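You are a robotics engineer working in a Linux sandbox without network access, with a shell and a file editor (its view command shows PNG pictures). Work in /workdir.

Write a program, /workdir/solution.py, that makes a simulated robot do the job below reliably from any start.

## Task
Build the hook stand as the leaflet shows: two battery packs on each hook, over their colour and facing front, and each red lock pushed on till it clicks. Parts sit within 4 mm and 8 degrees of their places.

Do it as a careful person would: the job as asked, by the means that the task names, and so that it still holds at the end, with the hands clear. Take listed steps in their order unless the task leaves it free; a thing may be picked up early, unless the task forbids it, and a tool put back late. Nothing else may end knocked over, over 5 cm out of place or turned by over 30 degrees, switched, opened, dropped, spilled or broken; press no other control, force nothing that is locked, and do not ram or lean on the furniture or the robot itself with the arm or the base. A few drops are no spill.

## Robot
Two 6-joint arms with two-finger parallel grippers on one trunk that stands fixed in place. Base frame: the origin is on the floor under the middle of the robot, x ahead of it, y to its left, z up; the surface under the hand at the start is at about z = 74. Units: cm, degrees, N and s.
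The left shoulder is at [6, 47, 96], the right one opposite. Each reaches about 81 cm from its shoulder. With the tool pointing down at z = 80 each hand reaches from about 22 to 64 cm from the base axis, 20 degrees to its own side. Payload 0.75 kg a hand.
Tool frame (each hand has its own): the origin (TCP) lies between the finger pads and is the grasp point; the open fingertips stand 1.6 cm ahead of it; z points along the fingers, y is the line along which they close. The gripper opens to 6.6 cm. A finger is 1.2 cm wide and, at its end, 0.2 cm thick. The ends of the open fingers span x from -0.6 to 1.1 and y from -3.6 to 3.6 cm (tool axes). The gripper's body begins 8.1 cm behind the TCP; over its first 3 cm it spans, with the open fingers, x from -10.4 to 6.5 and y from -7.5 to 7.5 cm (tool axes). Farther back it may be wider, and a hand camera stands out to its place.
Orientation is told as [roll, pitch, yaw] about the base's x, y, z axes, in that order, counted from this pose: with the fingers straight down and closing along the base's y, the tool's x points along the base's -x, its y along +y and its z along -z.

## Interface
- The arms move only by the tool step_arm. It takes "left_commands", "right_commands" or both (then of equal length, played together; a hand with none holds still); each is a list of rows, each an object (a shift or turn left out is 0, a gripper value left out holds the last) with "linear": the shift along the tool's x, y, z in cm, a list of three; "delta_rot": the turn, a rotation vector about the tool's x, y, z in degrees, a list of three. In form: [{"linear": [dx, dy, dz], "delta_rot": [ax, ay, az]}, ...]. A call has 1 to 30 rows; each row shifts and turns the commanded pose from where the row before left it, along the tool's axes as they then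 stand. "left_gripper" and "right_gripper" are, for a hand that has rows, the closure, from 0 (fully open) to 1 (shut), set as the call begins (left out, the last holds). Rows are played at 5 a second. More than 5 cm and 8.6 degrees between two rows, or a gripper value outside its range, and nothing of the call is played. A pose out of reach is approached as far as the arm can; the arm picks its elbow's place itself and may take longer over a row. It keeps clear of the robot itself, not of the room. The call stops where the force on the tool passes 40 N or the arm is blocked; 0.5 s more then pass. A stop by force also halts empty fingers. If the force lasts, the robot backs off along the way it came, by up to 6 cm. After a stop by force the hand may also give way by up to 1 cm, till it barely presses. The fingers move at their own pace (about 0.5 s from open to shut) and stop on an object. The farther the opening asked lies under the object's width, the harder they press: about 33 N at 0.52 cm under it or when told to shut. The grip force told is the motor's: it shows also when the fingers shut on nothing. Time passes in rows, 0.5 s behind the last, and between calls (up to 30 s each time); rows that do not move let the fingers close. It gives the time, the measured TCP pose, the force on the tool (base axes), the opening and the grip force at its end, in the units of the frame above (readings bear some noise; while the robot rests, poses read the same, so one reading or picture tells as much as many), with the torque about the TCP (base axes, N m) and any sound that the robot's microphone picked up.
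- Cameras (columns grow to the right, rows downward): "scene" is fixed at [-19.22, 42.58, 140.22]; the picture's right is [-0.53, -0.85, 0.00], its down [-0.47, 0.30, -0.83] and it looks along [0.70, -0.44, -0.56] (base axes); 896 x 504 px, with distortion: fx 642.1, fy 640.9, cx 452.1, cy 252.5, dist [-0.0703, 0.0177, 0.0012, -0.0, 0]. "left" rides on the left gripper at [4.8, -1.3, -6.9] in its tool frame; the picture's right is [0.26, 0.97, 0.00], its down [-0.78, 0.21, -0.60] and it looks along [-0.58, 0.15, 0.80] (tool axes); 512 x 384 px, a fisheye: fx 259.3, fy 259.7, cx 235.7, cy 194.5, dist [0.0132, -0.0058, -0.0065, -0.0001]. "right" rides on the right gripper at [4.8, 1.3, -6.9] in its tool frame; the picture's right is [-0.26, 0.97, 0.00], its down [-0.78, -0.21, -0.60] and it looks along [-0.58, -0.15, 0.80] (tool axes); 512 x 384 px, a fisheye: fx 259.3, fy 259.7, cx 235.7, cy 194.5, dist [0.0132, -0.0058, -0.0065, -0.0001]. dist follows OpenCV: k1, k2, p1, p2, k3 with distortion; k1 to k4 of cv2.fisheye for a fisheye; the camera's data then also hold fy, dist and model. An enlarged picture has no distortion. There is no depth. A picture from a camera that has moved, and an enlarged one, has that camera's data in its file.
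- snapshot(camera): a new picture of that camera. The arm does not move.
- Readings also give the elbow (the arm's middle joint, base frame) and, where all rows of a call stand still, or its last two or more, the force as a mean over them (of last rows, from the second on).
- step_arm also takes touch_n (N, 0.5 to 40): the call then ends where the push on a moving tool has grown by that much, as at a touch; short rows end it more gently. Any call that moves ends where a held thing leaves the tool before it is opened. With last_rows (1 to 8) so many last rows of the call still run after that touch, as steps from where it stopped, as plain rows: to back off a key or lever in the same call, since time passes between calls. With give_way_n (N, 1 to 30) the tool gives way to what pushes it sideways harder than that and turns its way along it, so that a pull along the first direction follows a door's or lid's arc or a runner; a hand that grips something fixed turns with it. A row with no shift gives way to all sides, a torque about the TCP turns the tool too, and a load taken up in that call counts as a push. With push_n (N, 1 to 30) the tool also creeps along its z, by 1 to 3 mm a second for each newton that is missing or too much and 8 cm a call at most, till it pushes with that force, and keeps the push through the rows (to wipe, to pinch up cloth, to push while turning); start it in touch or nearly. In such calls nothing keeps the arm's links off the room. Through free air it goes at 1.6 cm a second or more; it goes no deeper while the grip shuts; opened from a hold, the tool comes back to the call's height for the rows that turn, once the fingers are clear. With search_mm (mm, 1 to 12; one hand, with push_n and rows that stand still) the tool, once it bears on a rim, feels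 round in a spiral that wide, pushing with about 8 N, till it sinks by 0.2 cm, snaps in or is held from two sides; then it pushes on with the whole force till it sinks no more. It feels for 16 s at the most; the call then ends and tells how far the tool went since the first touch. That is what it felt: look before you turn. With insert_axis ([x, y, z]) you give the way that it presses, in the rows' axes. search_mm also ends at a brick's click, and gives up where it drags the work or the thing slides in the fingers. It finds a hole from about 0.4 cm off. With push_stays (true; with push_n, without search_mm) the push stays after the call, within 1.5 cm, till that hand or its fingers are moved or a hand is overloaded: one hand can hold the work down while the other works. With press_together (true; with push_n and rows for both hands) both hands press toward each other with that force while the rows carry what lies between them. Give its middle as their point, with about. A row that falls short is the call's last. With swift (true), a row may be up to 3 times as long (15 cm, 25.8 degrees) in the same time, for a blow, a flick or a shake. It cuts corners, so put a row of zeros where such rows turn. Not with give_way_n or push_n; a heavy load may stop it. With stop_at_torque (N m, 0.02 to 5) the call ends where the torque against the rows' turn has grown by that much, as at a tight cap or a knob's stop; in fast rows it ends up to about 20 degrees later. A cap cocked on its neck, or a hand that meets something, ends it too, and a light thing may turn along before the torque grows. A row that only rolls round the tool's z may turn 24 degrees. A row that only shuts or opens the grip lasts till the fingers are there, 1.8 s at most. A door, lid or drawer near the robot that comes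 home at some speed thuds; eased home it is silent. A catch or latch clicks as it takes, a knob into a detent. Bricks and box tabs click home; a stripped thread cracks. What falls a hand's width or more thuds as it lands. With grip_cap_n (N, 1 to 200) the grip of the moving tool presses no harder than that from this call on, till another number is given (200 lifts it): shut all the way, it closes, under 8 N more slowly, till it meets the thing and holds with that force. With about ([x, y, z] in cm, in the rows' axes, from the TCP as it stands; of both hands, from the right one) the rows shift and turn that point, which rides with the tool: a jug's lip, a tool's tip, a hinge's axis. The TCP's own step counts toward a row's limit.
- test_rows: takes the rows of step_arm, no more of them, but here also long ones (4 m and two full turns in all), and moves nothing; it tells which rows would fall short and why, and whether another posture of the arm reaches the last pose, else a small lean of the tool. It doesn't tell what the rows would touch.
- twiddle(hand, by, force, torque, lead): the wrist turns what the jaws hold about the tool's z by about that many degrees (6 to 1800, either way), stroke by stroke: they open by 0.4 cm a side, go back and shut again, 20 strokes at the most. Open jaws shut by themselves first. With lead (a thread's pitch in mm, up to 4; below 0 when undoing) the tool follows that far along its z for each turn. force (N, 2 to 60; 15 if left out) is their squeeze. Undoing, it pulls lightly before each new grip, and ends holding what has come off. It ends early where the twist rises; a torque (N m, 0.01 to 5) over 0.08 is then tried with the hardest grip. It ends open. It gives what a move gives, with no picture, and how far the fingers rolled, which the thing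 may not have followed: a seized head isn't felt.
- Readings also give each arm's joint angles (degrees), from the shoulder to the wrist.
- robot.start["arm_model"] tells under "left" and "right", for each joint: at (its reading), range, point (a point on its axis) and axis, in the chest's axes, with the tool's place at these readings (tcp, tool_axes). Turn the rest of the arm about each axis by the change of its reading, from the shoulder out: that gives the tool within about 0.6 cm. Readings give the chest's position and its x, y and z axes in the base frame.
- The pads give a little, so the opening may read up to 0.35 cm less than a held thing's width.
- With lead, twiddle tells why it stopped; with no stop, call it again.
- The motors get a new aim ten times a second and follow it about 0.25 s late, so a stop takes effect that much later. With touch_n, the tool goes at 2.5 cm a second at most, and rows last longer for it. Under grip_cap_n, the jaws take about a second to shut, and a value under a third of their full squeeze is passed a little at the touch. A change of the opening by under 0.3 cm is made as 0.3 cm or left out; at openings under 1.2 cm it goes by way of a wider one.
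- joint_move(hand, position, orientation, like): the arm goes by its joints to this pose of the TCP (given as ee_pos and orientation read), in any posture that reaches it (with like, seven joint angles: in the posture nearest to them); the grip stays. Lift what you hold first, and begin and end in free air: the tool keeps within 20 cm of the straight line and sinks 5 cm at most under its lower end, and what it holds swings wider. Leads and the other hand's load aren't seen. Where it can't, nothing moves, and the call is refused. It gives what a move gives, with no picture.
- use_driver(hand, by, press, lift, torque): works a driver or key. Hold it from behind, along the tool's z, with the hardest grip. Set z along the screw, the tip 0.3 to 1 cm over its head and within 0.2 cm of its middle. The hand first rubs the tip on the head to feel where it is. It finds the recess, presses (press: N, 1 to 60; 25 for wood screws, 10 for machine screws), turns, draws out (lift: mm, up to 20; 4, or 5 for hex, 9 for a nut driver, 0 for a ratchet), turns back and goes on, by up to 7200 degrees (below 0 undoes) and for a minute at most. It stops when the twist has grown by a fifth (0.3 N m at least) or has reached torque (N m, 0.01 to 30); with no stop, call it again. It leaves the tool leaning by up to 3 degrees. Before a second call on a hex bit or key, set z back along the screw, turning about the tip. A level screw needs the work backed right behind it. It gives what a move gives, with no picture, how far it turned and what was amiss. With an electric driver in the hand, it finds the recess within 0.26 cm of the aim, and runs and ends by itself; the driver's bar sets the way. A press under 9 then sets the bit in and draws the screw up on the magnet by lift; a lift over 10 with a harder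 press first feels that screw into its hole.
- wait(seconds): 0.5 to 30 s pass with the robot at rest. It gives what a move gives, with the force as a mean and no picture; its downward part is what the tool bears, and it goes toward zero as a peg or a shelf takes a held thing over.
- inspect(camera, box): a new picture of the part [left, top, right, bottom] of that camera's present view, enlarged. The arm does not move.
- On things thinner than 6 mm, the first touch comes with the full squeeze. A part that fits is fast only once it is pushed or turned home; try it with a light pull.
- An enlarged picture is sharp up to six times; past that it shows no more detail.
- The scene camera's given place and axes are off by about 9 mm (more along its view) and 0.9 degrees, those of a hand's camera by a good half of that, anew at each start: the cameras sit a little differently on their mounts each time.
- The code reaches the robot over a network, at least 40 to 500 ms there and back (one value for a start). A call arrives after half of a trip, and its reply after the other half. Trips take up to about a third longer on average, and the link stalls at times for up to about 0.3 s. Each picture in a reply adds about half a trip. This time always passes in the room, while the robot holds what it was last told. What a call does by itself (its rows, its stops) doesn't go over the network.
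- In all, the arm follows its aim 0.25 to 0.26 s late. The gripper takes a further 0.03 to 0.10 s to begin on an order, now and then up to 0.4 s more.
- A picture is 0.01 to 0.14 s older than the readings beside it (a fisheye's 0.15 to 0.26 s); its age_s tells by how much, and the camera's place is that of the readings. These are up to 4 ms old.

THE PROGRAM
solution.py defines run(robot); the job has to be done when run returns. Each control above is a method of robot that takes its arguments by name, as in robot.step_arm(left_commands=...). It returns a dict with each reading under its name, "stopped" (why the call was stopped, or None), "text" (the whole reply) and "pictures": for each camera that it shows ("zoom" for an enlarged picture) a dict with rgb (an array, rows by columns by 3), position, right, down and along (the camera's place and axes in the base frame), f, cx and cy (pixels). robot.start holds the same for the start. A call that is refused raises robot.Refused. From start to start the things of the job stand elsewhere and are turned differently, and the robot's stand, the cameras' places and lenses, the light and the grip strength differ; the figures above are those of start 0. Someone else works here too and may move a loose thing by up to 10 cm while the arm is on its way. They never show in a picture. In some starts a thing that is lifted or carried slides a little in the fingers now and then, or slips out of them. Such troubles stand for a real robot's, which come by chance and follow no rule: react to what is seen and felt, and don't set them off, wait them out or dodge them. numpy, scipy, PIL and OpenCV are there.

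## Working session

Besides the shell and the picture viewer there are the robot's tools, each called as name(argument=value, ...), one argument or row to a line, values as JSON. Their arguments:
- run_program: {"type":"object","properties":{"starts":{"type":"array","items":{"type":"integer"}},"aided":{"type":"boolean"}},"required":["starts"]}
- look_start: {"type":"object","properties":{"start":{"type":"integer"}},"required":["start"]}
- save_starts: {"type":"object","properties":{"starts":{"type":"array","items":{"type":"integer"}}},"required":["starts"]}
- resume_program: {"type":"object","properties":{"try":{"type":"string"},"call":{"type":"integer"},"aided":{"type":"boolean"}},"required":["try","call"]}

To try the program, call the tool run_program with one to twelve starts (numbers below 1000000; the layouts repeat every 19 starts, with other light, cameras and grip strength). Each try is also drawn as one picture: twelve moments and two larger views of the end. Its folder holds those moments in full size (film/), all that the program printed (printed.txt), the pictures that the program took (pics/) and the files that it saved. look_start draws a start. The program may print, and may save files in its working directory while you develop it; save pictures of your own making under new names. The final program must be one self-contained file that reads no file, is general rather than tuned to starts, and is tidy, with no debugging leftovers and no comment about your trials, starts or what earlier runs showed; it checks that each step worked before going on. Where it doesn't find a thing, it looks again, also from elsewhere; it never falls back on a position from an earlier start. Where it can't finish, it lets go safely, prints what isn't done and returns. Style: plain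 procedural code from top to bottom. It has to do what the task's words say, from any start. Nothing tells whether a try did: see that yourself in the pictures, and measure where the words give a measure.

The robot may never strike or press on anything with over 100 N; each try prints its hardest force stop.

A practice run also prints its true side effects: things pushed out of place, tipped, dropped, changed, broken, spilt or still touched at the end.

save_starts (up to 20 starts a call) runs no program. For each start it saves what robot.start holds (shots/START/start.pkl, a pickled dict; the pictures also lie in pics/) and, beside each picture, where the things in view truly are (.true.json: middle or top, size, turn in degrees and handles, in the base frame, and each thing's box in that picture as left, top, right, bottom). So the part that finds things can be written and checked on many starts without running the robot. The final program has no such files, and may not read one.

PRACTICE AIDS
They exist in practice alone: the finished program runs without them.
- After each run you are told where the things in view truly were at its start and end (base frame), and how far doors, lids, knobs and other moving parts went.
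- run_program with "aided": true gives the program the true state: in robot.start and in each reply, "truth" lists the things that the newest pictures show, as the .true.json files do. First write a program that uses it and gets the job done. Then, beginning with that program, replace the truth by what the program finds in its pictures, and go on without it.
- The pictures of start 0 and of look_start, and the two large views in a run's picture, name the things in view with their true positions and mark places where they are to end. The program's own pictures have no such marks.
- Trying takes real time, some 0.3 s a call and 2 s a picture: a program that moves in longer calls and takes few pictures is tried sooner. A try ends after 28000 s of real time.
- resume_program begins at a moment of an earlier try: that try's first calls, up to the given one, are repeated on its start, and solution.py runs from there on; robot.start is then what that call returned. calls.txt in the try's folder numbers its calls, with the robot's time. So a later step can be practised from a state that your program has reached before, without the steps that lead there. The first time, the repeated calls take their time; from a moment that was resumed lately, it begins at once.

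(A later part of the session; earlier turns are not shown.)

```bash
cd /workdir/src; cat a_base.py c_motion.py
```

```text
"""Builds the hook stand: crossbar, four hooks, two rounds of packs, four locks.

The program keeps one estimate (a Kalman filter) of the arms' joint errors, the cameras' mounts and
the poses of all parts, and corrects it by fitting the parts' outlines to enlarged pictures.  Each
part is looked at, picked, passed to the other hand if need be, measured in the fingers, fitted and
checked.  Units are cm and degrees; poses are 4 x 4 matrices; a twist is a turn followed by a shift.
"""
import itertools

import cv2
import numpy as np
from numpy.linalg import inv, norm, solve
from scipy.spatial import ConvexHull
from scipy.spatial.transform import Rotation


# ---------------------------------------------------------------- poses

def pose(at=(0, 0, 0), turn=(0, 0, 0)):
    """The pose (or array of poses) with this origin and this rotation vector."""
    at, turn = np.broadcast_arrays(np.asarray(at, float), np.asarray(turn, float))
    T = np.tile(np.eye(4), at.shape[:-1] + (1, 1))
    if turn.any():
        R = Rotation.from_rotvec(np.radians(turn).reshape(-1, 3)).as_matrix()
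        T[..., :3, :3] = R.reshape(at.shape[:-1] + (3, 3))
    T[..., :3, 3] = at
    return T


def spin(axis, angle):
    """A turn (or array of turns) about the axis 'x', 'y' or 'z'."""
    i, j = {'x': (1, 2), 'y': (2, 0), 'z': (0, 1)}[axis]
    angle = np.radians(angle)
    T = np.tile(np.eye(4), np.shape(angle) + (1, 1))
    T[..., i, i] = T[..., j, j] = np.cos(angle)
    T[..., j, i] = np.sin(angle)
    T[..., i, j] = -np.sin(angle)
    return T


def twist(T):
    turn = Rotation.from_matrix(T[..., :3, :3]).as_rotvec(degrees=True)
    return np.concatenate([turn, T[..., :3, 3]], axis=-1)


def untwist(d):
    return pose(d[..., 3:], d[..., :3])


def adjoint(T):
    """Takes a small twist in the frame T into the frame that T is given in."""
    A = np.kron(np.eye(2), T[:3, :3])
    A[3:, :3] = np.radians(np.cross(T[:3, 3], T[:3, :3].T).T)
    return A


def carry(T, points):
    return points @ np.swapaxes(T[..., :3, :3], -1, -2) + T[..., None, :3, 3]


def unit(v):
    return v / (norm(v, axis=-1, keepdims=True) + 1e-12)


def blend(A, B, step=2.5, angle=5.0):
    """Poses on the straight way from A (left out) to B."""
    d = twist(inv(A) @ B)
    n = int(max(norm(d[3:]) / step, norm(d[:3]) / angle)) + 1
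    return A @ untwist(np.outer(np.arange(1, n + 1) / n, d))


# ---------------------------------------------------------------- the arms

SIDE = {'left': 1, 'right': -1}
OTHER = {'left': 'right', 'right': 'left'}
SHOULDER = np.array([6.0, 47.0, 96.0])
UPPER_ARM, FOREARM, HAND, ELBOW_BEND = 30.58, 30.0, 19.98, 11.25
LOWEST = np.array([-60, -70, 23, -172, 10, -172])
HIGHEST = np.array([100, 68, 160, 172, 112, 172])
REST = np.array([5.0, -25, 120, 0, 70, 0])
TOOL_DOWN = np.diag([-1.0, 1, -1])
FULL_OPENING = 6.6


def arm_frames(hand, q):
    """Shoulder, elbow and tool poses for the six joint angles q (or an array of them)."""
    s = SIDE[hand]
    shoulder = pose(SHOULDER * [1, s, 1]) @ spin('z', -s * q[..., 0]) @ spin('y', q[..., 1] + ELBOW_BEND)
    elbow = shoulder @ pose((0, 0, UPPER_ARM)) @ spin('y', q[..., 2] - ELBOW_BEND)
    wrist = spin('z', -s * q[..., 3]) @ spin('y', q[..., 4]) @ spin('z', -s * q[..., 5])
    return shoulder, elbow, elbow @ pose((0, 0, FOREARM)) @ wrist @ pose((0, 0, HAND))


def forward(hand, q):
    return arm_frames(hand, q)[2]


def inverse(hand, T):
    """Joint angles for the tool pose T; out of reach, the elbow comes out straight."""
    s = SIDE[hand]
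    x, y, z = np.moveaxis(T[..., :3, 3] - HAND * T[..., :3, 2] - SHOULDER * [1, s, 1], -1, 0)
    cosine = (x * x + y * y + z * z - UPPER_ARM ** 2 - FOREARM ** 2) / (2 * UPPER_ARM * FOREARM)
    bend = np.arccos(np.clip(cosine, -1, 1))
    lean = np.arctan2(np.hypot(x, y), z) - np.arctan2(FOREARM * np.sin(bend), UPPER_ARM + FOREARM * np.cos(bend))
    waist = np.arctan2(y, x)
    M = spin('y', -np.degrees(lean + bend)) @ spin('z', -np.degrees(waist)) @ T
    q = [-s * waist, lean, bend, -s * np.arctan2(M[..., 1, 2], M[..., 0, 2]),
         np.arccos(np.clip(M[..., 2, 2], -1, 1)), -s * np.arctan2(M[..., 2, 1], -M[..., 2, 0])]
    return np.degrees(np.stack(q, -1)) + [0, -ELBOW_BEND, ELBOW_BEND, 0, 0, 0]


def screws(hand, q):
    """The tool's twist, in its own frame, for one degree of each joint (a column each)."""
    return twist(inv(forward(hand, q)) @ forward(hand, q + np.eye(6) * 0.01)).T / 0.01


def gravity_torque(hand, q):
    """The arm's own weight on each joint, in N m."""
    _, elbow, tool = arm_frames(hand, q + np.vstack([np.zeros(6), np.eye(6) * 0.01]))
    energy = 0.0981 * (0.75 * elbow[:, 2, 3] + (0.35 * tool @ [0, 0, -HAND, 1] + 0.9 * tool @ [-1.5, 0, -11.5, 1])[:, 2])
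    return (energy[0] - energy[1:]) / np.radians(0.01)


# ---------------------------------------------------------------- shapes, made of convex solids

COLOURS = {
    'vague': (0.4, 0.4, 0.4), 'table': (0.62, 0.50, 0.33), 'board': (0.62, 0.60, 0.52), 'wood': (0.55, 0.40, 0.22),
    'dark': (0.20, 0.21, 0.23), 'black': (0.10, 0.10, 0.10), 'white': (0.72, 0.74, 0.75), 'steel': (0.45, 0.47, 0.52),
    'wire': (0.45, 0.47, 0.52), 'red': (0.65, 0.12, 0.12), 'teal': (0.15, 0.42, 0.47), 'orange': (0.75, 0.35, 0.12),
    'purple': (0.35, 0.18, 0.52), 'green': (0.28, 0.52, 0.16)}
MATERIALS = list(COLOURS)
VAGUE, TABLE = 0, 1     # these two hide and obstruct, but their edges are not used
EDGE_ERROR = np.array([{'wire': 0.06, 'steel': 0.03}.get(material, 0.02) for material in MATERIALS])
MOST_PLANES = 14


def span(half, middle=0.0):
    return middle - half, middle + half


def box(*axes):
    """All combinations of the values given for each axis: from three spans, the corners of a box."""
    return np.array(list(itertools.product(*map(np.atleast_1d, axes))), float)


def capped(x, y, z, cx, cy, cz):
    """A box with its top edges chamfered."""
    return np.vstack([box(x, y, (z[0], z[1] - cz)), box((x[0] + cx, x[1] - cx), (y[0] + cy, y[1] - cy), z[1])])


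def lathe(rings, sides):
    """A round solid along x, from (x, radius) pairs."""
    a = np.arange(sides) * 2 * np.pi / sides
    return np.vstack([np.c_[np.full(sides, x), r * np.cos(a), r * np.sin(a)] for x, r in rings])


def make_shape(solids, spacing=0.5):
    """Edges (for outlines), planes (for rays and clearances) and sample points of (material, corners) solids."""
    edges, planes, points = [], [], []
    for k, (_, corners) in enumerate(solids):
        hull = ConvexHull(corners)
        faces, face_of = np.unique(hull.equations.round(6), axis=0, return_inverse=True)
        face_of = face_of.ravel()
        for t, triangle in enumerate(hull.simplices):
            for c, neighbour in enumerate(hull.neighbors[t]):
                n1, n2 = faces[face_of[t], :3], faces[face_of[neighbour], :3]
                if face_of[t] < face_of[neighbour] and n1 @ n2 < 0.99999:
                    a, b = corners[np.delete(triangle, c)]
                    edges.append(np.r_[a, b, n1, n2, k])
                    points.append(np.linspace(a, b, int(norm(b - a) / spacing) + 2))
        if len(faces) > MOST_PLANES:
            normals = np.vstack([lathe([(0, 1)], MOST_PLANES - 2), (1, 0, 0), (-1, 0, 0)])
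            faces = np.c_[normals, -(corners @ normals.T).max(0)]
        planes.append(np.resize(faces, (MOST_PLANES, 4)))
        grid = box(*[np.linspace(lo, hi, int((hi - lo) / (2 * spacing)) + 2) for lo, hi in zip(corners.min(0), corners.max(0))])
        points.append(grid[(grid @ faces[:, :3].T + faces[:, 3]).max(1) < 1e-4])
    edges, points, planes = np.array(edges), np.vstack(points), np.array(planes)
    a, b, n1, n2, solid = *np.split(edges[:, :12], 4, axis=1), edges[:, 12].astype(int)
    crease = np.array([solids[k][0] == 'steel' for k in solid])
    for beside in (0.08 * n1 - 0.04 * n2, 0.08 * n2 - 0.04 * n1):
        crease &= ((planes[..., :3] @ ((a + b) / 2 + beside).T + planes[..., 3:]).max(1) > 0).all(0)
    return {'a': a, 'b': b, 'n1': n1, 'n2': n2, 'solid': solid, 'crease': crease, 'planes': planes,
            'corners': np.array([box(*zip(c.min(0), c.max(0))) for _, c in solids]),
            'material': np.array([MATERIALS.index(m) for m, _ in solids]),
            'points': points[np.unique(np.round(points / (0.6 * spacing)), axis=0, return_index=True)[1]]}


def resting_turns(shape):
    """Poses that lay a shape, centred, on the ground z = 0 with one face of its hull each; and those faces' areas."""
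    points = shape['points']
    hull = ConvexHull(points)
    corners = points[hull.simplices]
    faces, face_of = np.unique(hull.equations.round(4), axis=0, return_inverse=True)
    areas = np.bincount(face_of.ravel(), norm(np.cross(corners[:, 1] - corners[:, 0], corners[:, 2] - corners[:, 0]), axis=1))
    best = np.argsort(-areas)[:12]
    axes = unit(np.cross(faces[best, :3], (0, 0, -1)) + [1e-6, 0, 0])
    turns = pose(turn=axes * np.degrees(np.arccos(np.clip(-faces[best, 2:3], -1, 1))))
    turned = carry(turns, points)
    return pose(-np.c_[turned[..., :2].mean(1), turned[..., 2].min(1)]) @ turns, areas[best]


# The gripper, in the tool's frame; a finger's y counts from its pad.
FINGER_SECTIONS = [box((-0.15, 0.86), (0, 0.13), 1.6), box((-1.9, 1.81), (0.49, 2.28), -3.2),
                   box((-2.8, 2.95), (0.55, 2.85), -4.6), box((-3.1, 2.95), (0.6, 2.9), -7.7)]
FINGER_SOLIDS = [(m, np.vstack(FINGER_SECTIONS[k:k + 2])) for k, m in enumerate(('black', 'vague', 'vague'))]
FINGER = {s: make_shape([(m, corners * [1, s, 1]) for m, corners in FINGER_SOLIDS], 0.6) for s in (1, -1)}
PALM = {hand: make_shape([('vague', box((-2.6, 2.2), span(7.6), (-10.8, -7.7))),
                          ('vague', box((2.2, 6.7), span(1.1, -1.5 * s), (-9.9, -7.6))),
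                          ('vague', box((-11.2, -2.6), span(2.7), (-14.6, -9.6))),
                          ('vague', box(span(3.0), span(3.0), (-23, -10.8)))], 0.9) for hand, s in SIDE.items()}
LINK = make_shape([('vague', box(span(3.0), span(3.0), (-2, 29)))], 2.0)
TRUNK = make_shape([('vague', box((-15, 17.5), span(65), (75, 83.5)))]
                   + [('vague', box(span(8, 6), span(8, 47 * s), (83, 99))) for s in (1, -1)], 20)

# The kit.  Its frame lies on the board, x away from the robot; the leaflet gives the order of the colours.
LABELS = {'teal': 11.1, 'orange': 3.7, 'purple': -3.7, 'green': -11.1}
PACK_SLOTS = [(-18.5, 22.3, 'purple'), (-18.5, 39.5, 'orange'), (-7.5, 22.3, 'teal'), (-7.5, 39.5, 'green'),
              (-7.5, 30.9, 'purple'), (3.5, 22.3, 'green'), (3.5, 30.9, 'orange'), (3.5, 39.5, 'teal')]
RACK_PLACES = [-22.2 - 5.8 * k for k in range(4)]
BOARD_TOP = 74.8
BAR_SEAT, NOTCH_FLOOR, PEG_TIP = 14.55, 2.52, -9.0
PEG = pose((0, 0, -1.595), (0, 1.15, 0))      # a hook's peg runs along the -x of this frame
HOLE_MIDDLE, HANG_POINT = 3.38, 3.83


def finger_pair(width):
    return make_shape([(m, (corners + [0, width / 2, 0]) * [1, s, 1]) for s in (1, -1) for m, corners in FINGER_SOLIDS], 5)


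def kit_solids():
    solids = [('table', box((-29.3, 50), (-100, 60), (-4, -0.8))),
              ('board', box((-24.4, 9.45), span(42.95), (-0.8, 0))),
              ('wood', box(span(0.48, 3.5), (-42, -20), (0, 5.45))),
              ('vague', np.vstack([box((14, 38), (-26, 33), -0.8), box((23.5, 30), (-26, 33), 30)]))]
    for s in (1, -1):
        solids += [('vague', box(span(0.3, x + s * 1.2), span(1.9, y), (0, 2))) for x, y, _ in PACK_SLOTS]
        solids += [('vague', box(span(0.8, -13.5), span(0.2, y + s * 1.15), (0, 0.3))) for y in RACK_PLACES]
        solids += [('vague', box(span(0.25, -20 + s * 0.85), span(1, y), (0, 1))) for y in (12, -12)]
    return solids


def stand_solids():
    solids = [('dark', box((-12.43, 4.5), span(16.98), (0, 0.6)))]
    solids += [(colour, box(span(1.38, -10.67), span(2.98, y), (0.3, 0.61))) for colour, y in LABELS.items()]
    for s in (1, -1):
        post = [box(span(1), (14.6, 16.8), (0.3, BAR_SEAT)), capped(span(0.65), (16.2, 16.8), (12, 16.68), 0, 0.15, 0.22)]
        post += [capped((0.55, 1), (14.6, 16.8), (12, 16.68), 0.15, 0.15, 0.22) * [t, 1, 1] for t in (1, -1)]
        solids += [('dark', corners * [1, s, 1]) for corners in post]
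    return solids


def bar_solids():
    ends = np.r_[-16.1, np.ravel([span(1.32, y) for y in sorted(LABELS.values())]), 16.1].reshape(-1, 2)
    teeth = [('white', capped(span(0.5), y, (2.2, 3.1), 0.18, 0.18, 0.35)) for y in ends]
    return [('white', box(span(0.5), span(16.1), (0, NOTCH_FLOOR)))] + teeth


def hook_solids():
    y = span(1.2)
    peg = carry(PEG, lathe([(PEG_TIP, 0.11), (PEG_TIP + 0.25, 0.203), (-0.7, 0.203)], 12))
    clip = box((-0.88, -0.55), y, (-2.29, 0.1)), box((0.53, 0.81), y, (-1.9, 0.1)), box((-0.88, 0.81), y, (0, 0.28))
    return [('steel', corners) for corners in clip] + [('wire', peg)]


def pack_solids(colour):
    x = span(0.125)
    card = [box(x, span(2.8), (-4.75, 2.88)), box(x, span(2.8), (4.11, 4.75))]
    card += [np.vstack([box(x, (1.32, 2.8), 2.88), box(x, (0, 2.8), 4.11)]) * [1, s, 1] for s in (1, -1)]
    return [(colour, corners) for corners in card] + [('vague', box(span(0.85), span(2.25), (-4.3, 1.3)))]


def lock_solids():
    return [('red', lathe([(-1, 0.72), (-0.82, 0.9), (0.9, 0.9), (1, 0.8)], 20))]


def scenery(bodies):
    """The solids of (name, shape, pose) bodies as one table."""
    corners = np.vstack([carry(T, shape['corners']) for _, shape, T in bodies])
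    return {'planes': np.vstack([shape['planes'] @ inv(T) for _, shape, T in bodies]),
            'low': corners.min(1), 'high': corners.max(1),
            'material': np.concatenate([shape['material'] for _, shape, _ in bodies]),
            'owner': np.concatenate([[name] * len(shape['planes']) for name, shape, _ in bodies])}


def cast(scene, eye, rays, skip=None):
    """For the rays eye + t * ray: t at the first hit and the solid hit (-1: none); skip is a solid for each ray."""
    rays = np.where(np.abs(rays) < 1e-9, 1e-9, rays)
    t0, t1 = (scene['low'] - eye) / rays[:, None], (scene['high'] - eye) / rays[:, None]
    near = np.maximum(np.minimum(t0, t1).max(2), 0) < np.maximum(t0, t1).min(2)
    if skip is not None:
        near[np.arange(len(rays)), skip] = False
    r, s = np.nonzero(near)
    slope = np.einsum('npk,nk->np', scene['planes'][s, :, :3], rays[r])
    t = -(scene['planes'] @ np.r_[eye, 1])[s] / np.where(slope == 0, 1e-12, slope)
    enter, leave = np.where(slope < 0, t, -np.inf).max(1), np.where(slope < 0, np.inf, t).min(1)
    hits = np.full(near.shape, np.inf)
    hits[r, s] = np.where((enter > 0) & (enter < leave), enter, np.inf)
    first = hits.min(1)
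    return first, np.where(np.isfinite(first), hits.argmin(1), -1)


def clearance(scene, points, margin=0.0, most=2.0):
    """For each set of points (sets x points x 3), its least distance from the scenery, less the points' margins."""
    least = np.full(len(points), most)
    margin = np.broadcast_to(margin, points.shape[1])
    far = most + margin.max()
    low, high = points.min(1)[:, None] - far, points.max(1)[:, None] + far
< truncated lines 308-480 >
...oal) if goal.ndim == 2 else goal
    if not reachable(q, -4):
        raise Setback('the %s arm cannot reach there' % hand)
    play(w, hand, find_way(w, hand, q), still=4, **options)


def rest(w, hand):
    if np.abs(joints(w, hand) - REST).max() > 8:
        travel(w, hand, REST)


# ---------------------------------------------------------------- choosing grasps

DOWN = pose(turn=(0, 180, 0))
BACK_OFF = 4.5
PASS_COST = 5.0


def pinches(points, turns, depth, width, cost):
    """Grasps (tool poses in the part's frame) that pinch each point, in each turn, so deep behind the fingertips."""
    turns = np.reshape(turns, (-1, 4, 4))
    return [{'tool': pose(point) @ turn @ roll @ pose((0.08 * depth - 0.35, 0, depth - 1.6)), 'point': np.array(point, float),
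             'width': width, 'depth': depth, 'cost': cost(point)}
            for point in points for turn in turns for roll in spin('z', (0, 180))]


def grasps_for(kind):
    """Ways to hold a part; the cost says how unfit a way is for putting the part in its place."""
    around = np.arange(0, 360, 15)
    sideways = spin('x', np.arange(-75, 76, 15)) @ spin('z', 90) @ DOWN
    if kind == 'bar':
        level = spin('z', around) @ spin('x', 90) @ spin('y', -90) @ DOWN
        return (pinches([(0, y, 1.35) for y in (0, 7.4, -7.4)], sideways, 0.3, 1.0, lambda p: 0.2 * abs(p[1]))
                + pinches([(0, y, 1.55) for y in (0, 7.4, -7.4)], level, 0.35, 3.1, lambda p: 0.2 * abs(p[1])))
    if kind == 'pack':
        edges = [(0, 0, z) for z in (3.4, 1.7, 0, -1.7, -3.4)]
        return (pinches(edges, spin('y', around) @ DOWN, 0.6, 5.6, lambda p: 0.15 * (3.4 - p[2]))
                + pinches([(0, y, 2.8) for y in (1.8, -1.8)], sideways, 0.3, 0.26, lambda p: 2))
    round_about = spin('x', np.arange(0, 360, 22.5))[:, None] @ spin('y', np.arange(-72, 73, 12)) @ DOWN
    if kind == 'hook':
        along = carry(PEG, box((-2.6, -4.2, -5.8, -7.4), 0, 0))
        return pinches(along, round_about, 0.7, 0.4, lambda p: 0.6 * (-2.6 - p[0]))
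    ends = spin('x', np.arange(0, 360, 22.5)) @ spin('z', 90) @ DOWN
    return pinches([(-0.1, 0, 0)], round_about, 0.4, 1.8, lambda p: 0) + pinches([(0, 0, 0)], ends, 0.3, 2.0, lambda p: np.inf)


def spares_for(kind):
    """More ways to lift a part that is out of its holder: a bar by its top, a hook by its clip."""
    sideways = spin('x', np.arange(0, 360, 5)) @ spin('z', 90) @ DOWN
    if kind == 'bar':
        return pinches([(0, y, 1.95) for y in (0, 6.5, -6.5, 8.3, -8.3)], sideways, 0.3, 1.0, lambda p: 0.2 * abs(p[1]))
    if kind == 'hook':
        return (pinches([(0, 0, -0.9)], spin('y', np.arange(0, 360, 5)) @ DOWN, 0.5, 2.4, lambda p: np.inf)
                + pinches([(0, 0, -0.5)], sideways, 0.4, 1.69, lambda p: np.inf))
    return []


def opening_for(grasp):
    return min(grasp['width'] + 1.7, FULL_OPENING)


def backed_off(tool, distances=BACK_OFF):
    return tool @ pose(np.multiply.outer(distances, (0, 0, -1)))


def tools_of(grasps):
    return np.array([grasp['tool'] for grasp in grasps])


def rough_room(hand, grasps, T, scene, every):
    """For each grasp on a part at the pose T: the open hand's clearance, judged by every so-manieth of its points."""
    room, widths = np.zeros(len(grasps)), np.array([opening_for(grasp) for grasp in grasps])
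    for width in set(widths):
        points, same = hand_points(hand, width)[0][::every], np.nonzero(widths == width)[0]
        for some in np.array_split(same, len(same) // (100 * every) + 1):
            room[some] = clearance(scene, carry(T @ tools_of([grasps[k] for k in some]), points), most=0.5)
    return room


def free_of_part(shape, grasps):
    """Those of the grasps in which the open hand comes up to the part without touching it."""
    scene = scenery([('part', shape, np.eye(4))])
    farther = [dict(grasp, tool=backed_off(grasp['tool'], 2.0)) for grasp in grasps]
    return list(itertools.compress(grasps, np.minimum(*[rough_room('left', g, np.eye(4), scene, 1) for g in (grasps, farther)]) > 0.3))


def make_kind(solids, kind, symmetries):
    return {'name': kind, 'grasps': free_of_part(make_shape(solids), grasps_for(kind)), 'spares': spares_for(kind), 'symmetries': symmetries}


def makeshifts(kind, points, T, scene, count=24000):
    """Grasps for a part that lies awkwardly at T: shallow ones, and askew ones in which it lines up as the pads shut."""
    random, up = np.random.default_rng(0), T[2, :3]
    grasps = random.choice([grasp for grasp in kind['grasps'] + kind['spares'] if grasp['tool'][:3, 2] @ up < 0.1], count)
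    point, depth, width = (np.array([grasp[key] for grasp in grasps]) for key in ('point', 'depth', 'width'))
    short = (depth - 0.3) * random.uniform(-1, 1, count).clip(0)
    swivel, slant = random.normal(size=(2, count)) * np.where(width > 5, 7, [[25], [15]])
    closing = tools_of(grasps)[:, :3, 1]
    aligned = pose(point, closing * random.uniform(-7, 7, (count, 1))) @ pose(-point) @ backed_off(tools_of(grasps), short)
    askew = pose(point, np.outer(swivel, up)) @ pose(turn=unit(np.cross(closing, up)) * slant[:, None]) @ pose(-point)
    jam = -clearance(scene, carry(T @ askew, points[::len(points) // 50]), most=0.0)
    risks = 1 + 8 * short + ((swivel / 1.7) ** 2 + slant ** 2) / np.where(width > 5, 7, 15) ** 2 + (jam / 0.35) ** 2
    return [dict(grasps[k], tool=askew[k] @ aligned[k], aligned=aligned[k], risk=risks[k]) for k in np.nonzero(risks < 10)[0]]


def strain(q):
    """How awkward a posture is; infinite beyond the joints' limits."""
    beyond = np.maximum([-30, -40, 48, -140, 32, -140] - q, q - [80, 55, 140, 140, 92, 140]).clip(0) / [30, 30, 20, 30, 18, 30]
    return np.where(reachable(q, 1.0), (beyond ** 2).sum(-1), np.inf)


def postures(hand, tools, way):
    """For tool poses in the part's frame: the postures along the part's way, and backing off from its end."""
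    tools = tools[..., None, :, :]
    return inverse(hand, np.concatenate([way @ tools, backed_off(way[-1] @ tools, np.array([2, BACK_OFF]))], -3))


def reach_cost(hand, tools, way):
    q = postures(hand, tools, way)
    last = way[-1] @ tools
    camera_up, fingers_stacked = last[..., 2, :3] @ [-0.58, 0, 0.8], last[..., 2, 1] ** 2
    stretch = (norm(last[..., :2, 3] - SHOULDER[:2] * [1, SIDE[hand]], axis=-1) - 67).clip(0) / 5
    awkward = np.where(np.ptp(q, axis=-2).max(-1) < 50, strain(q).max(-1), np.inf)
    return awkward + 1.5 * (camera_up + 1) + fingers_stacked + stretch ** 2


def room_cost(hand, grasp, way, scene):
    """Grows as the open hand's clearance along the way shrinks; infinite if it would touch something."""
    q = postures(hand, grasp['tool'], way)
    points, margin = hand_points(hand, opening_for(grasp))
    if carry(forward(hand, q[len(way) - 1]), points)[:, 2].min() < BOARD_TOP - 1.5:
        return np.inf
    room = arm_room(hand, q, points, margin, scene).min()
    if room < 0.03 and (room < -0.3 or arm_room(hand, q, points, margin / 2, scene).min() < 0.03):
        return np.inf
    return max(0.7 - room, 0) * 3 + max(-room, 0) * 15


def turned(grasp, symmetry):
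    """The same hold on the part after the part's frame is renamed by one of its symmetries."""
    return dict(grasp, tool=symmetry @ grasp['tool'], point=symmetry[:3, :3] @ grasp['point'] + symmetry[:3, 3],
                symmetry=symmetry)


def workable(hand, grasps, way, scene, most, extra=0.0):
    """Up to so many (cost, grasp) pairs with which the hand can take the part along the way, cheapest first."""
    costs = reach_cost(hand, tools_of(grasps), way) + extra
    order, found = np.argsort(costs)[:np.isfinite(costs).sum()], []
    for k in order[rough_room(hand, [grasps[k] for k in order], way[-1], scene, 4) > 0][:1500]:
        cost = costs[k] + room_cost(hand, grasps[k], way, scene)
        if np.isfinite(cost):
            found.append((cost, grasps[k]))
            if len(found) == most:
                break
    return sorted(found, key=lambda pair: pair[0])


def passing_costs(giver, grasp, grasps):
    """For each of the grasps: how tight it is for the other hand to take it while the giver holds the part."""
    tools = tools_of(grasps)
    apart = np.degrees(np.arccos(np.clip(tools[:, :3, 2] @ grasp['tool'][:3, 2], -1, 1)))
    room = np.where(apart > 55, 2.0, 0)
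    scene = scenery([body for width in (grasp['width'], opening_for(grasp)) for body in gripper_bodies(giver, grasp['tool'], width)])
    for width in {g['width'] for g in grasps}:
        same = np.nonzero((room > 0) & [g['width'] == width for g in grasps])[0]
        for opening in (opening_for({'width': width}), width):
            points, margin = hand_points(OTHER[giver], opening)
            for k in range(0, len(same), 100):
                some = same[k:k + 100]
                room[some] = np.minimum(room[some], clearance(scene, carry(tools[some], points), 1.5 * margin))
    return np.where(room > 0.28, 1.5 / room.clip(0.28, 1.5) - 1 + (np.maximum(90 - apart, 0) / 30) ** 2, np.inf)


def meeting(w, name, holds, scene):
    """The cost and the part's pose for passing it between two (hand, grasp) holds."""
    turns = pose(turn=Rotation.random(1500, 0).as_rotvec(degrees=True))
    middle = np.mean([grasp['point'] for _, grasp in holds], axis=0)
    places = carry(where(w, 'kit'), box((-24, -17), (-12, 0, 12), (11, 19, 27)))
    parts = (pose(places)[:, None] @ turns @ pose(-middle)).reshape(-1, 4, 4)
    costs = 0.06 * (parts[:, 2, :3] @ middle + parts[:, 2, 3] - BOARD_TOP)
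    for hand, grasp in holds:
        q = inverse(hand, parts @ grasp['tool'])
        costs = costs + strain(q) + 0.5 * ((parts @ grasp['tool'])[:, 2, :3] @ [-0.58, 0, 0.8] + 1)
        parts, costs = parts[np.isfinite(costs)], costs[np.isfinite(costs)]
    for k in np.argsort(costs)[:150]:
        room = [clearance(scene, carry(parts[k:k + 1], w['nodes'][name]['shape']['points']), most=3.0)[0] - 1]
        links = []
        for hand, grasp in holds:
            q = postures(hand, grasp['tool'], parts[k:k + 1])
            fine = np.isfinite(strain(q)).all() and np.ptp(q, axis=0).max() < 30
            room.append(arm_room(hand, q, *hand_points(hand, opening_for(grasp)), scene).min() if fine else 0)
            links.append(arm_frames(hand, q[0])[1])
        room.append(clearance(scenery([('arm', LINK, links[0])]), carry(links[1], LINK['points'])[None], 5)[0])
        if min(room) > 1.5:
            return costs[k], parts[k]
    return np.inf, None


def lifting_way(w, name):
    return pose(np.outer((3.2, 1.6, 0), (0, 0, 1))) @ where(w, name)


def fixtures(w, leave_out=()):
    return scenery(thing_bodies(w, leave_out) + [('trunk', TRUNK, np.eye(4))])


def grasps_in_place(w, name, way):
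    """(cost, hand, grasp) options, cheapest first, for moving a part along a short way from where it is."""
    grasps, way = w['nodes'][name]['kind']['grasps'], np.concatenate([way, where(w, name)[None], way[-1:]])
    scene, unfit = fixtures(w, [name]), np.array([grasp['cost'] for grasp in grasps])
    options = [(cost, hand, grasp) for hand in SIDE for cost, grasp in workable(hand, grasps, way, scene, 40, unfit)]
    if not options:
        raise Setback('no hand can get at the %s' % name)
    return sorted(options, key=lambda option: option[0])


def first_holds(w, name, daring):
    """For each hand, (cost, grasp) pairs to begin with: the hold that it has, or grasps that lift the resting part."""
    node, scene, way = w['nodes'][name], fixtures(w, [name]), lifting_way(w, name)
    if node['parent'] in SIDE:
        return {node['parent']: [(0, dict(w['nodes'][node['parent']]['grasp'], tool=inv(node['T'])))]}
    if not daring:
        return {hand: workable(hand, node['kind']['grasps'], way, scene, 150) for hand in SIDE}
    grasps = makeshifts(node['kind'], node['shape']['points'], where(w, name), scene)
    options = {hand: workable(hand, grasps, way, scene, 100, np.array([grasp['risk'] for grasp in grasps])) for hand in SIDE}
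    return {hand: [(cost, dict(grasp, tool=grasp['aligned'], approach=grasp['tool'])) for cost, grasp in options[hand]
                   if free_of_part(node['shape'], [grasp])] for hand in SIDE}


def plan(w, name, way, firsts, most_passes=3):
    """The cost of the cheapest chain of holds that takes the part to the end of its way, and that chain.

    A chain is a list of (hand, grasp, pose of the part when that hand takes it); None if there is none.
    """
    kind, scene = w['nodes'][name]['kind'], fixtures(w, [name])
    best = (np.inf, None)
    for hand, options in firsts.items():
        options = [(cost + grasp['cost'], turned(grasp, s)) for cost, grasp in options for s in kind['symmetries']]
        if options:
            costs, grasps = zip(*options)
            for cost, grasp in workable(hand, grasps, way, scene, 5, np.array(costs))[:1]:
                if cost < best[0]:
                    best = cost, [(hand, turned(grasp, inv(grasp['symmetry'])), None)]
    chains = [(cost, [(hand, grasp, None)]) for hand, options in firsts.items() for cost, grasp in options[:60]]
    lasts = {}
    for passes in range(1, most_passes + 1):
        if best[0] < PASS_COST * passes + 3:
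            break
        finished, longer = [], []
        for cost, chain in chains:
            giver, taker = chain[-1][0], OTHER[chain[-1][0]]
            if taker not in lasts:
                fitting = workable(taker, kind['grasps'], way, scene, 60, np.array([g['cost'] for g in kind['grasps']]))
                lasts[taker] = [(c, turned(grasp, inv(s))) for s in kind['symmetries'] for c, grasp in fitting]
            if lasts[taker]:
                ends, grasps = zip(*lasts[taker])
                total = cost + PASS_COST + np.array(ends) + passing_costs(giver, chain[-1][1], grasps)
                finished += [(total[k], chain, grasps[k]) for k in np.argsort(total)[:3] if np.isfinite(total[k])]
        for cost, chain, grasp in sorted(finished, key=lambda entry: entry[0])[:12]:
            chain = chain + [(OTHER[chain[-1][0]], grasp, None)]
            for k in range(1, len(chain)):
                if cost < best[0]:
                    extra, part = meeting(w, name, [hold[:2] for hold in chain[k - 1:k + 1]], scene)
                    cost, chain[k] = cost + extra - 1, (*chain[k][:2], part)
            if cost < best[0]:
                best = cost, chain
        if best[0] < PASS_COST * (passes + 1) + 3 or passes == most_passes:
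            break
        random = np.random.default_rng(passes)
        for cost, chain in sorted(chains, key=lambda entry: entry[0] + random.uniform(0, 2))[:6]:
            total = cost + PASS_COST + passing_costs(chain[-1][0], chain[-1][1], kind['grasps'])
            longer += [(total[k], chain + [(OTHER[chain[-1][0]], kind['grasps'][k], None)])
                       for k in np.argsort(total + random.uniform(0, 2, len(total)))[:15] if np.isfinite(total[k])]
        chains = longer
    return best
```

```bash
cd /workdir/src; sed -n 305,320p a_base.py; sed -n 1,170p c_motion.py
```

```text
    margin = np.broadcast_to(margin, points.shape[1])
    far = most + margin.max()
    low, high = points.min(1)[:, None] - far, points.max(1)[:, None] + far
    near = ((low < scene['high']) & (high > scene['low'])).all(2)
    for s in np.nonzero(near.any(0))[0]:
        sets = np.nonzero(near[:, s])[0]
        inside = True
        for k in range(3):
            inside = inside & (np.abs(points[sets, :, k] - (scene['low'][s, k] + scene['high'][s, k]) / 2)
                               < far + (scene['high'][s, k] - scene['low'][s, k]) / 2)
        i, j = np.nonzero(inside)
        gaps = (scene['planes'][s, :, :3] @ points[sets[i], j].T + scene['planes'][s, :, 3:]).max(0)
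        np.minimum.at(least, sets[i], gaps - margin[j])
    return least


# ---------------------------------------------------------------- moving

SAG = np.array([0, 0.16, 0.15, 0.64, 0.28, 0])          # degrees that a joint gives per N m of weight
GIVE = np.array([0.65, 0.16, 0.15, 0.64, 0.28, 0.6])     # degrees of aim that make it press with 1 N m
DEAD_BAND = np.array([0.3, 0.19, 0.19, 0.05, 0.03, 0.3])  # degrees that it trails by friction, plus 0.07 per N m


class Setback(Exception):
    """A step did not work; the caller looks at how things stand and goes on from there."""


def joints(w, hand):
    return w['nodes'][hand]['q'] + w['nodes'][hand]['zero']


def held_by(w, hand):
    return next((name for name, node in w['nodes'].items() if node['parent'] == hand and 'shape' in node), None)


def reset_aim(w, hand):
    """Sets the motors' aim, which a stop leaves unknown, to where the arm is."""
    arm = w['nodes'][hand]
    q = arm['q'] - SAG * gravity_torque(hand, arm['q'])
    arm.update(aim=forward(hand, q), push=np.zeros(6), drift=np.zeros(6))
    angles = Rotation.from_matrix(arm['aim'][:3, :3] @ TOOL_DOWN).as_euler('xyz', degrees=True)
    try:
        take_readings(w, w['robot'].joint_move(hand=hand, position=arm['aim'][:3, 3].tolist(),
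                                               orientation=angles.tolist(), like=np.insert(q, 2, 0).tolist()))
    except w['robot'].Refused:
        pass


def send_rows(w, hand, rows, **options):
    for k in range(0, len(rows), 30):
        reply = w['robot'].step_arm(**{hand + '_commands': rows[k:k + 30]}, **options)
        take_readings(w, reply)
        if reply['stopped']:
            reset_aim(w, hand)
            raise Setback('the %s arm stopped: %s' % (hand, reply['stopped']))
    return reply


def play(w, hand, path, still=3, free=True, torque=None, pace=4.8, **options):
    """Leads the arm through these true joint angles, aiming off for weight, friction and the torque to be exerted."""
    arm = w['nodes'][hand]
    rows, at = [], arm['q']
    for q in path:
        wanted = q - arm['zero']
        weight = gravity_torque(hand, wanted)
        moves = np.abs(wanted - at) > 0.04
        arm['push'] = np.where(moves, np.sign(wanted - at), 0.5 * arm['push']) if torque is None else np.tanh(2 * torque)
        at = np.where(moves, wanted, at)
        aim = wanted - SAG * weight - arm['drift'] + arm['push'] * (DEAD_BAND + 0.07 * np.abs(weight))
        for T in blend(arm['aim'], forward(hand, aim if torque is None else aim + GIVE * torque), pace, 1.73 * pace):
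            d = twist(inv(arm['aim']) @ T)
            rows.append({'linear': d[3:].tolist(), 'delta_rot': d[:3].tolist()})
            arm['aim'] = T
    reply = send_rows(w, hand, rows + [{}] * still, **options)
    if free:
        arm['drift'] = np.clip(arm['drift'] + 0.5 * (arm['q'] - at), -2, 2)
    return reply


def press(w, hand, T, force):
    """Makes the hand, which something stops at the tool pose T, press on it with this force (base axes)."""
    q = inverse(hand, T)
    torque = np.degrees(0.01) * (np.array(force, float) @ T[:3, :3]) @ screws(hand, q)[3:]
    return play(w, hand, [q], free=False, torque=torque, pace=1.2)


def reachable(q, margin=0.0):
    return ((q > LOWEST + margin) & (q < HIGHEST - margin)).all(-1)


def go_straight(w, hand, T, step=2.0, **options):
    path = inverse(hand, blend(where(w, hand), T, step))
    if not reachable(path, -4).all() or np.abs(np.diff(np.vstack([joints(w, hand), path]), axis=0)).max() > 40:
        raise Setback('the %s arm cannot go straight there' % hand)
    return play(w, hand, path, **options)


def settle(w, hand, T, within=0.09, tries=3, **options):
    """Goes straight to the tool pose T and corrects what is left; returns how far off the tool ends."""
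    for _ in range(tries):
        go_straight(w, hand, T, **options)
        off = twist(inv(T) @ where(w, hand))
        if norm(off[3:]) < within and norm(off[:3]) < 5 * within:
            break
    return norm(off[3:])


def set_grip(w, hand, opening, force=200):
    w['nodes'][hand]['shut'] = opening == 0
    closure = float(np.clip(1 - opening / FULL_OPENING, 0, 1))
    rows = [{}] * (3 if force == 200 else 7)
    return send_rows(w, hand, rows, **{hand + '_gripper': closure, 'grip_cap_n': force})


def hand_points(hand, width):
    """Sample points of a gripper in its tool frame, and the room that each should keep."""
    points = np.vstack([carry(T, shape['points']) for _, shape, T in gripper_bodies(hand, np.eye(4), width)])
    return points, np.interp(points[:, 2], (-8, -3, 1.6), (0.6, 0.3, 0))


def arm_room(hand, q, points, margin, scene):
    """The clearance of the hand (given by its points) and the forearm in each of the postures q."""
    _, elbow, tool = arm_frames(hand, q)
    return np.minimum(clearance(scene, carry(tool, points), margin), clearance(scene, carry(elbow, LINK['points']), 0.8))


def obstacles(w, hand, leave_out=(), more=()):
    return scenery(thing_bodies(w, leave_out) + arm_bodies(w, OTHER[hand]) + [('trunk', TRUNK, np.eye(4)), *more])


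def joint_line(hand, a, b):
    """Postures from a (left out) to b, spaced for one row each."""
    tools = forward(hand, np.linspace(a, b, 9))
    d = twist(inv(tools[:-1]) @ tools[1:])
    n = int(8 * max(norm(d[:, 3:], axis=1).max() / 3.5, norm(d[:, :3], axis=1).max() / 7)) + 1
    return np.linspace(a, b, n + 1)[1:]


def find_way(w, hand, goal):
    """Postures that lead the arm, and what it holds, to the goal posture without touching anything."""
    load = held_by(w, hand)
    points, margin = hand_points(hand, w['nodes'][hand]['width'])
    if load:
        cargo = carry(w['nodes'][load]['T'], w['nodes'][load]['shape']['points'])
        points, margin = np.vstack([points, cargo]), np.r_[margin, np.zeros(len(cargo))]
    scene = obstacles(w, hand, [load])
    ends = np.array([joints(w, hand), goal])
    end_room, end_places = arm_room(hand, ends, points, margin, scene), forward(hand, ends)[:, :3, 3]

    def is_clear(a, b):
        q = np.linspace(a, b, 2 * len(joint_line(hand, a, b)) + 1)
        away = norm(forward(hand, q)[:, None, :3, 3] - end_places, axis=2)
        needed = np.minimum((np.minimum(end_room, 1.0) - 0.25 + 0.15 * away).min(1), 1.3)
        return all((arm_room(hand, q[k::4], points, margin, scene) >= needed[k::4]).all() for k in range(min(4, len(q))))

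    if is_clear(*ends):
        return joint_line(hand, *ends)
    random = np.random.default_rng(0)
    trees = [[[ends[0]]], [[ends[1]]]]
    for trial in range(300):
        side, size = trial % 2, min(4 + trial * 0.6, 35)
        branch = trees[side][random.integers(len(trees[side])) if trial > 60 else 0]
        jump = random.normal(size=6) * [0.5, 0.5, 0.7, 1, 0.7, 1] - [0, 0.8, 0, 0, 0, 0]
        q = np.clip(branch[-1] + size * jump + random.uniform(0, 0.4) * (ends[1 - side] - branch[-1]), LOWEST, HIGHEST)
        if is_clear(branch[-1], q):
            trees[side].append(branch + [q])
            for other in [trees[1 - side][0]] + trees[1 - side][1:][-3:]:
                if is_clear(q, other[-1]):
                    stops = (branch + [q] + other[::-1])[::1 - 2 * side]
                    return np.vstack([np.vstack([joint_line(hand, a, b), b]) for a, b in zip(stops, stops[1:])])
    raise Setback('the %s arm finds no free way' % hand)


def travel(w, hand, goal, **options):
    """Moves the arm to a posture or tool pose through free air."""
    q = inverse(hand, goal) if goal.ndim == 2 else goal
    if not reachable(q, -4):
        raise Setback('the %s arm cannot reach there' % hand)
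    play(w, hand, find_way(w, hand, q), still=4, **options)


def rest(w, hand):
    if np.abs(joints(w, hand) - REST).max() > 8:
        travel(w, hand, REST)
```

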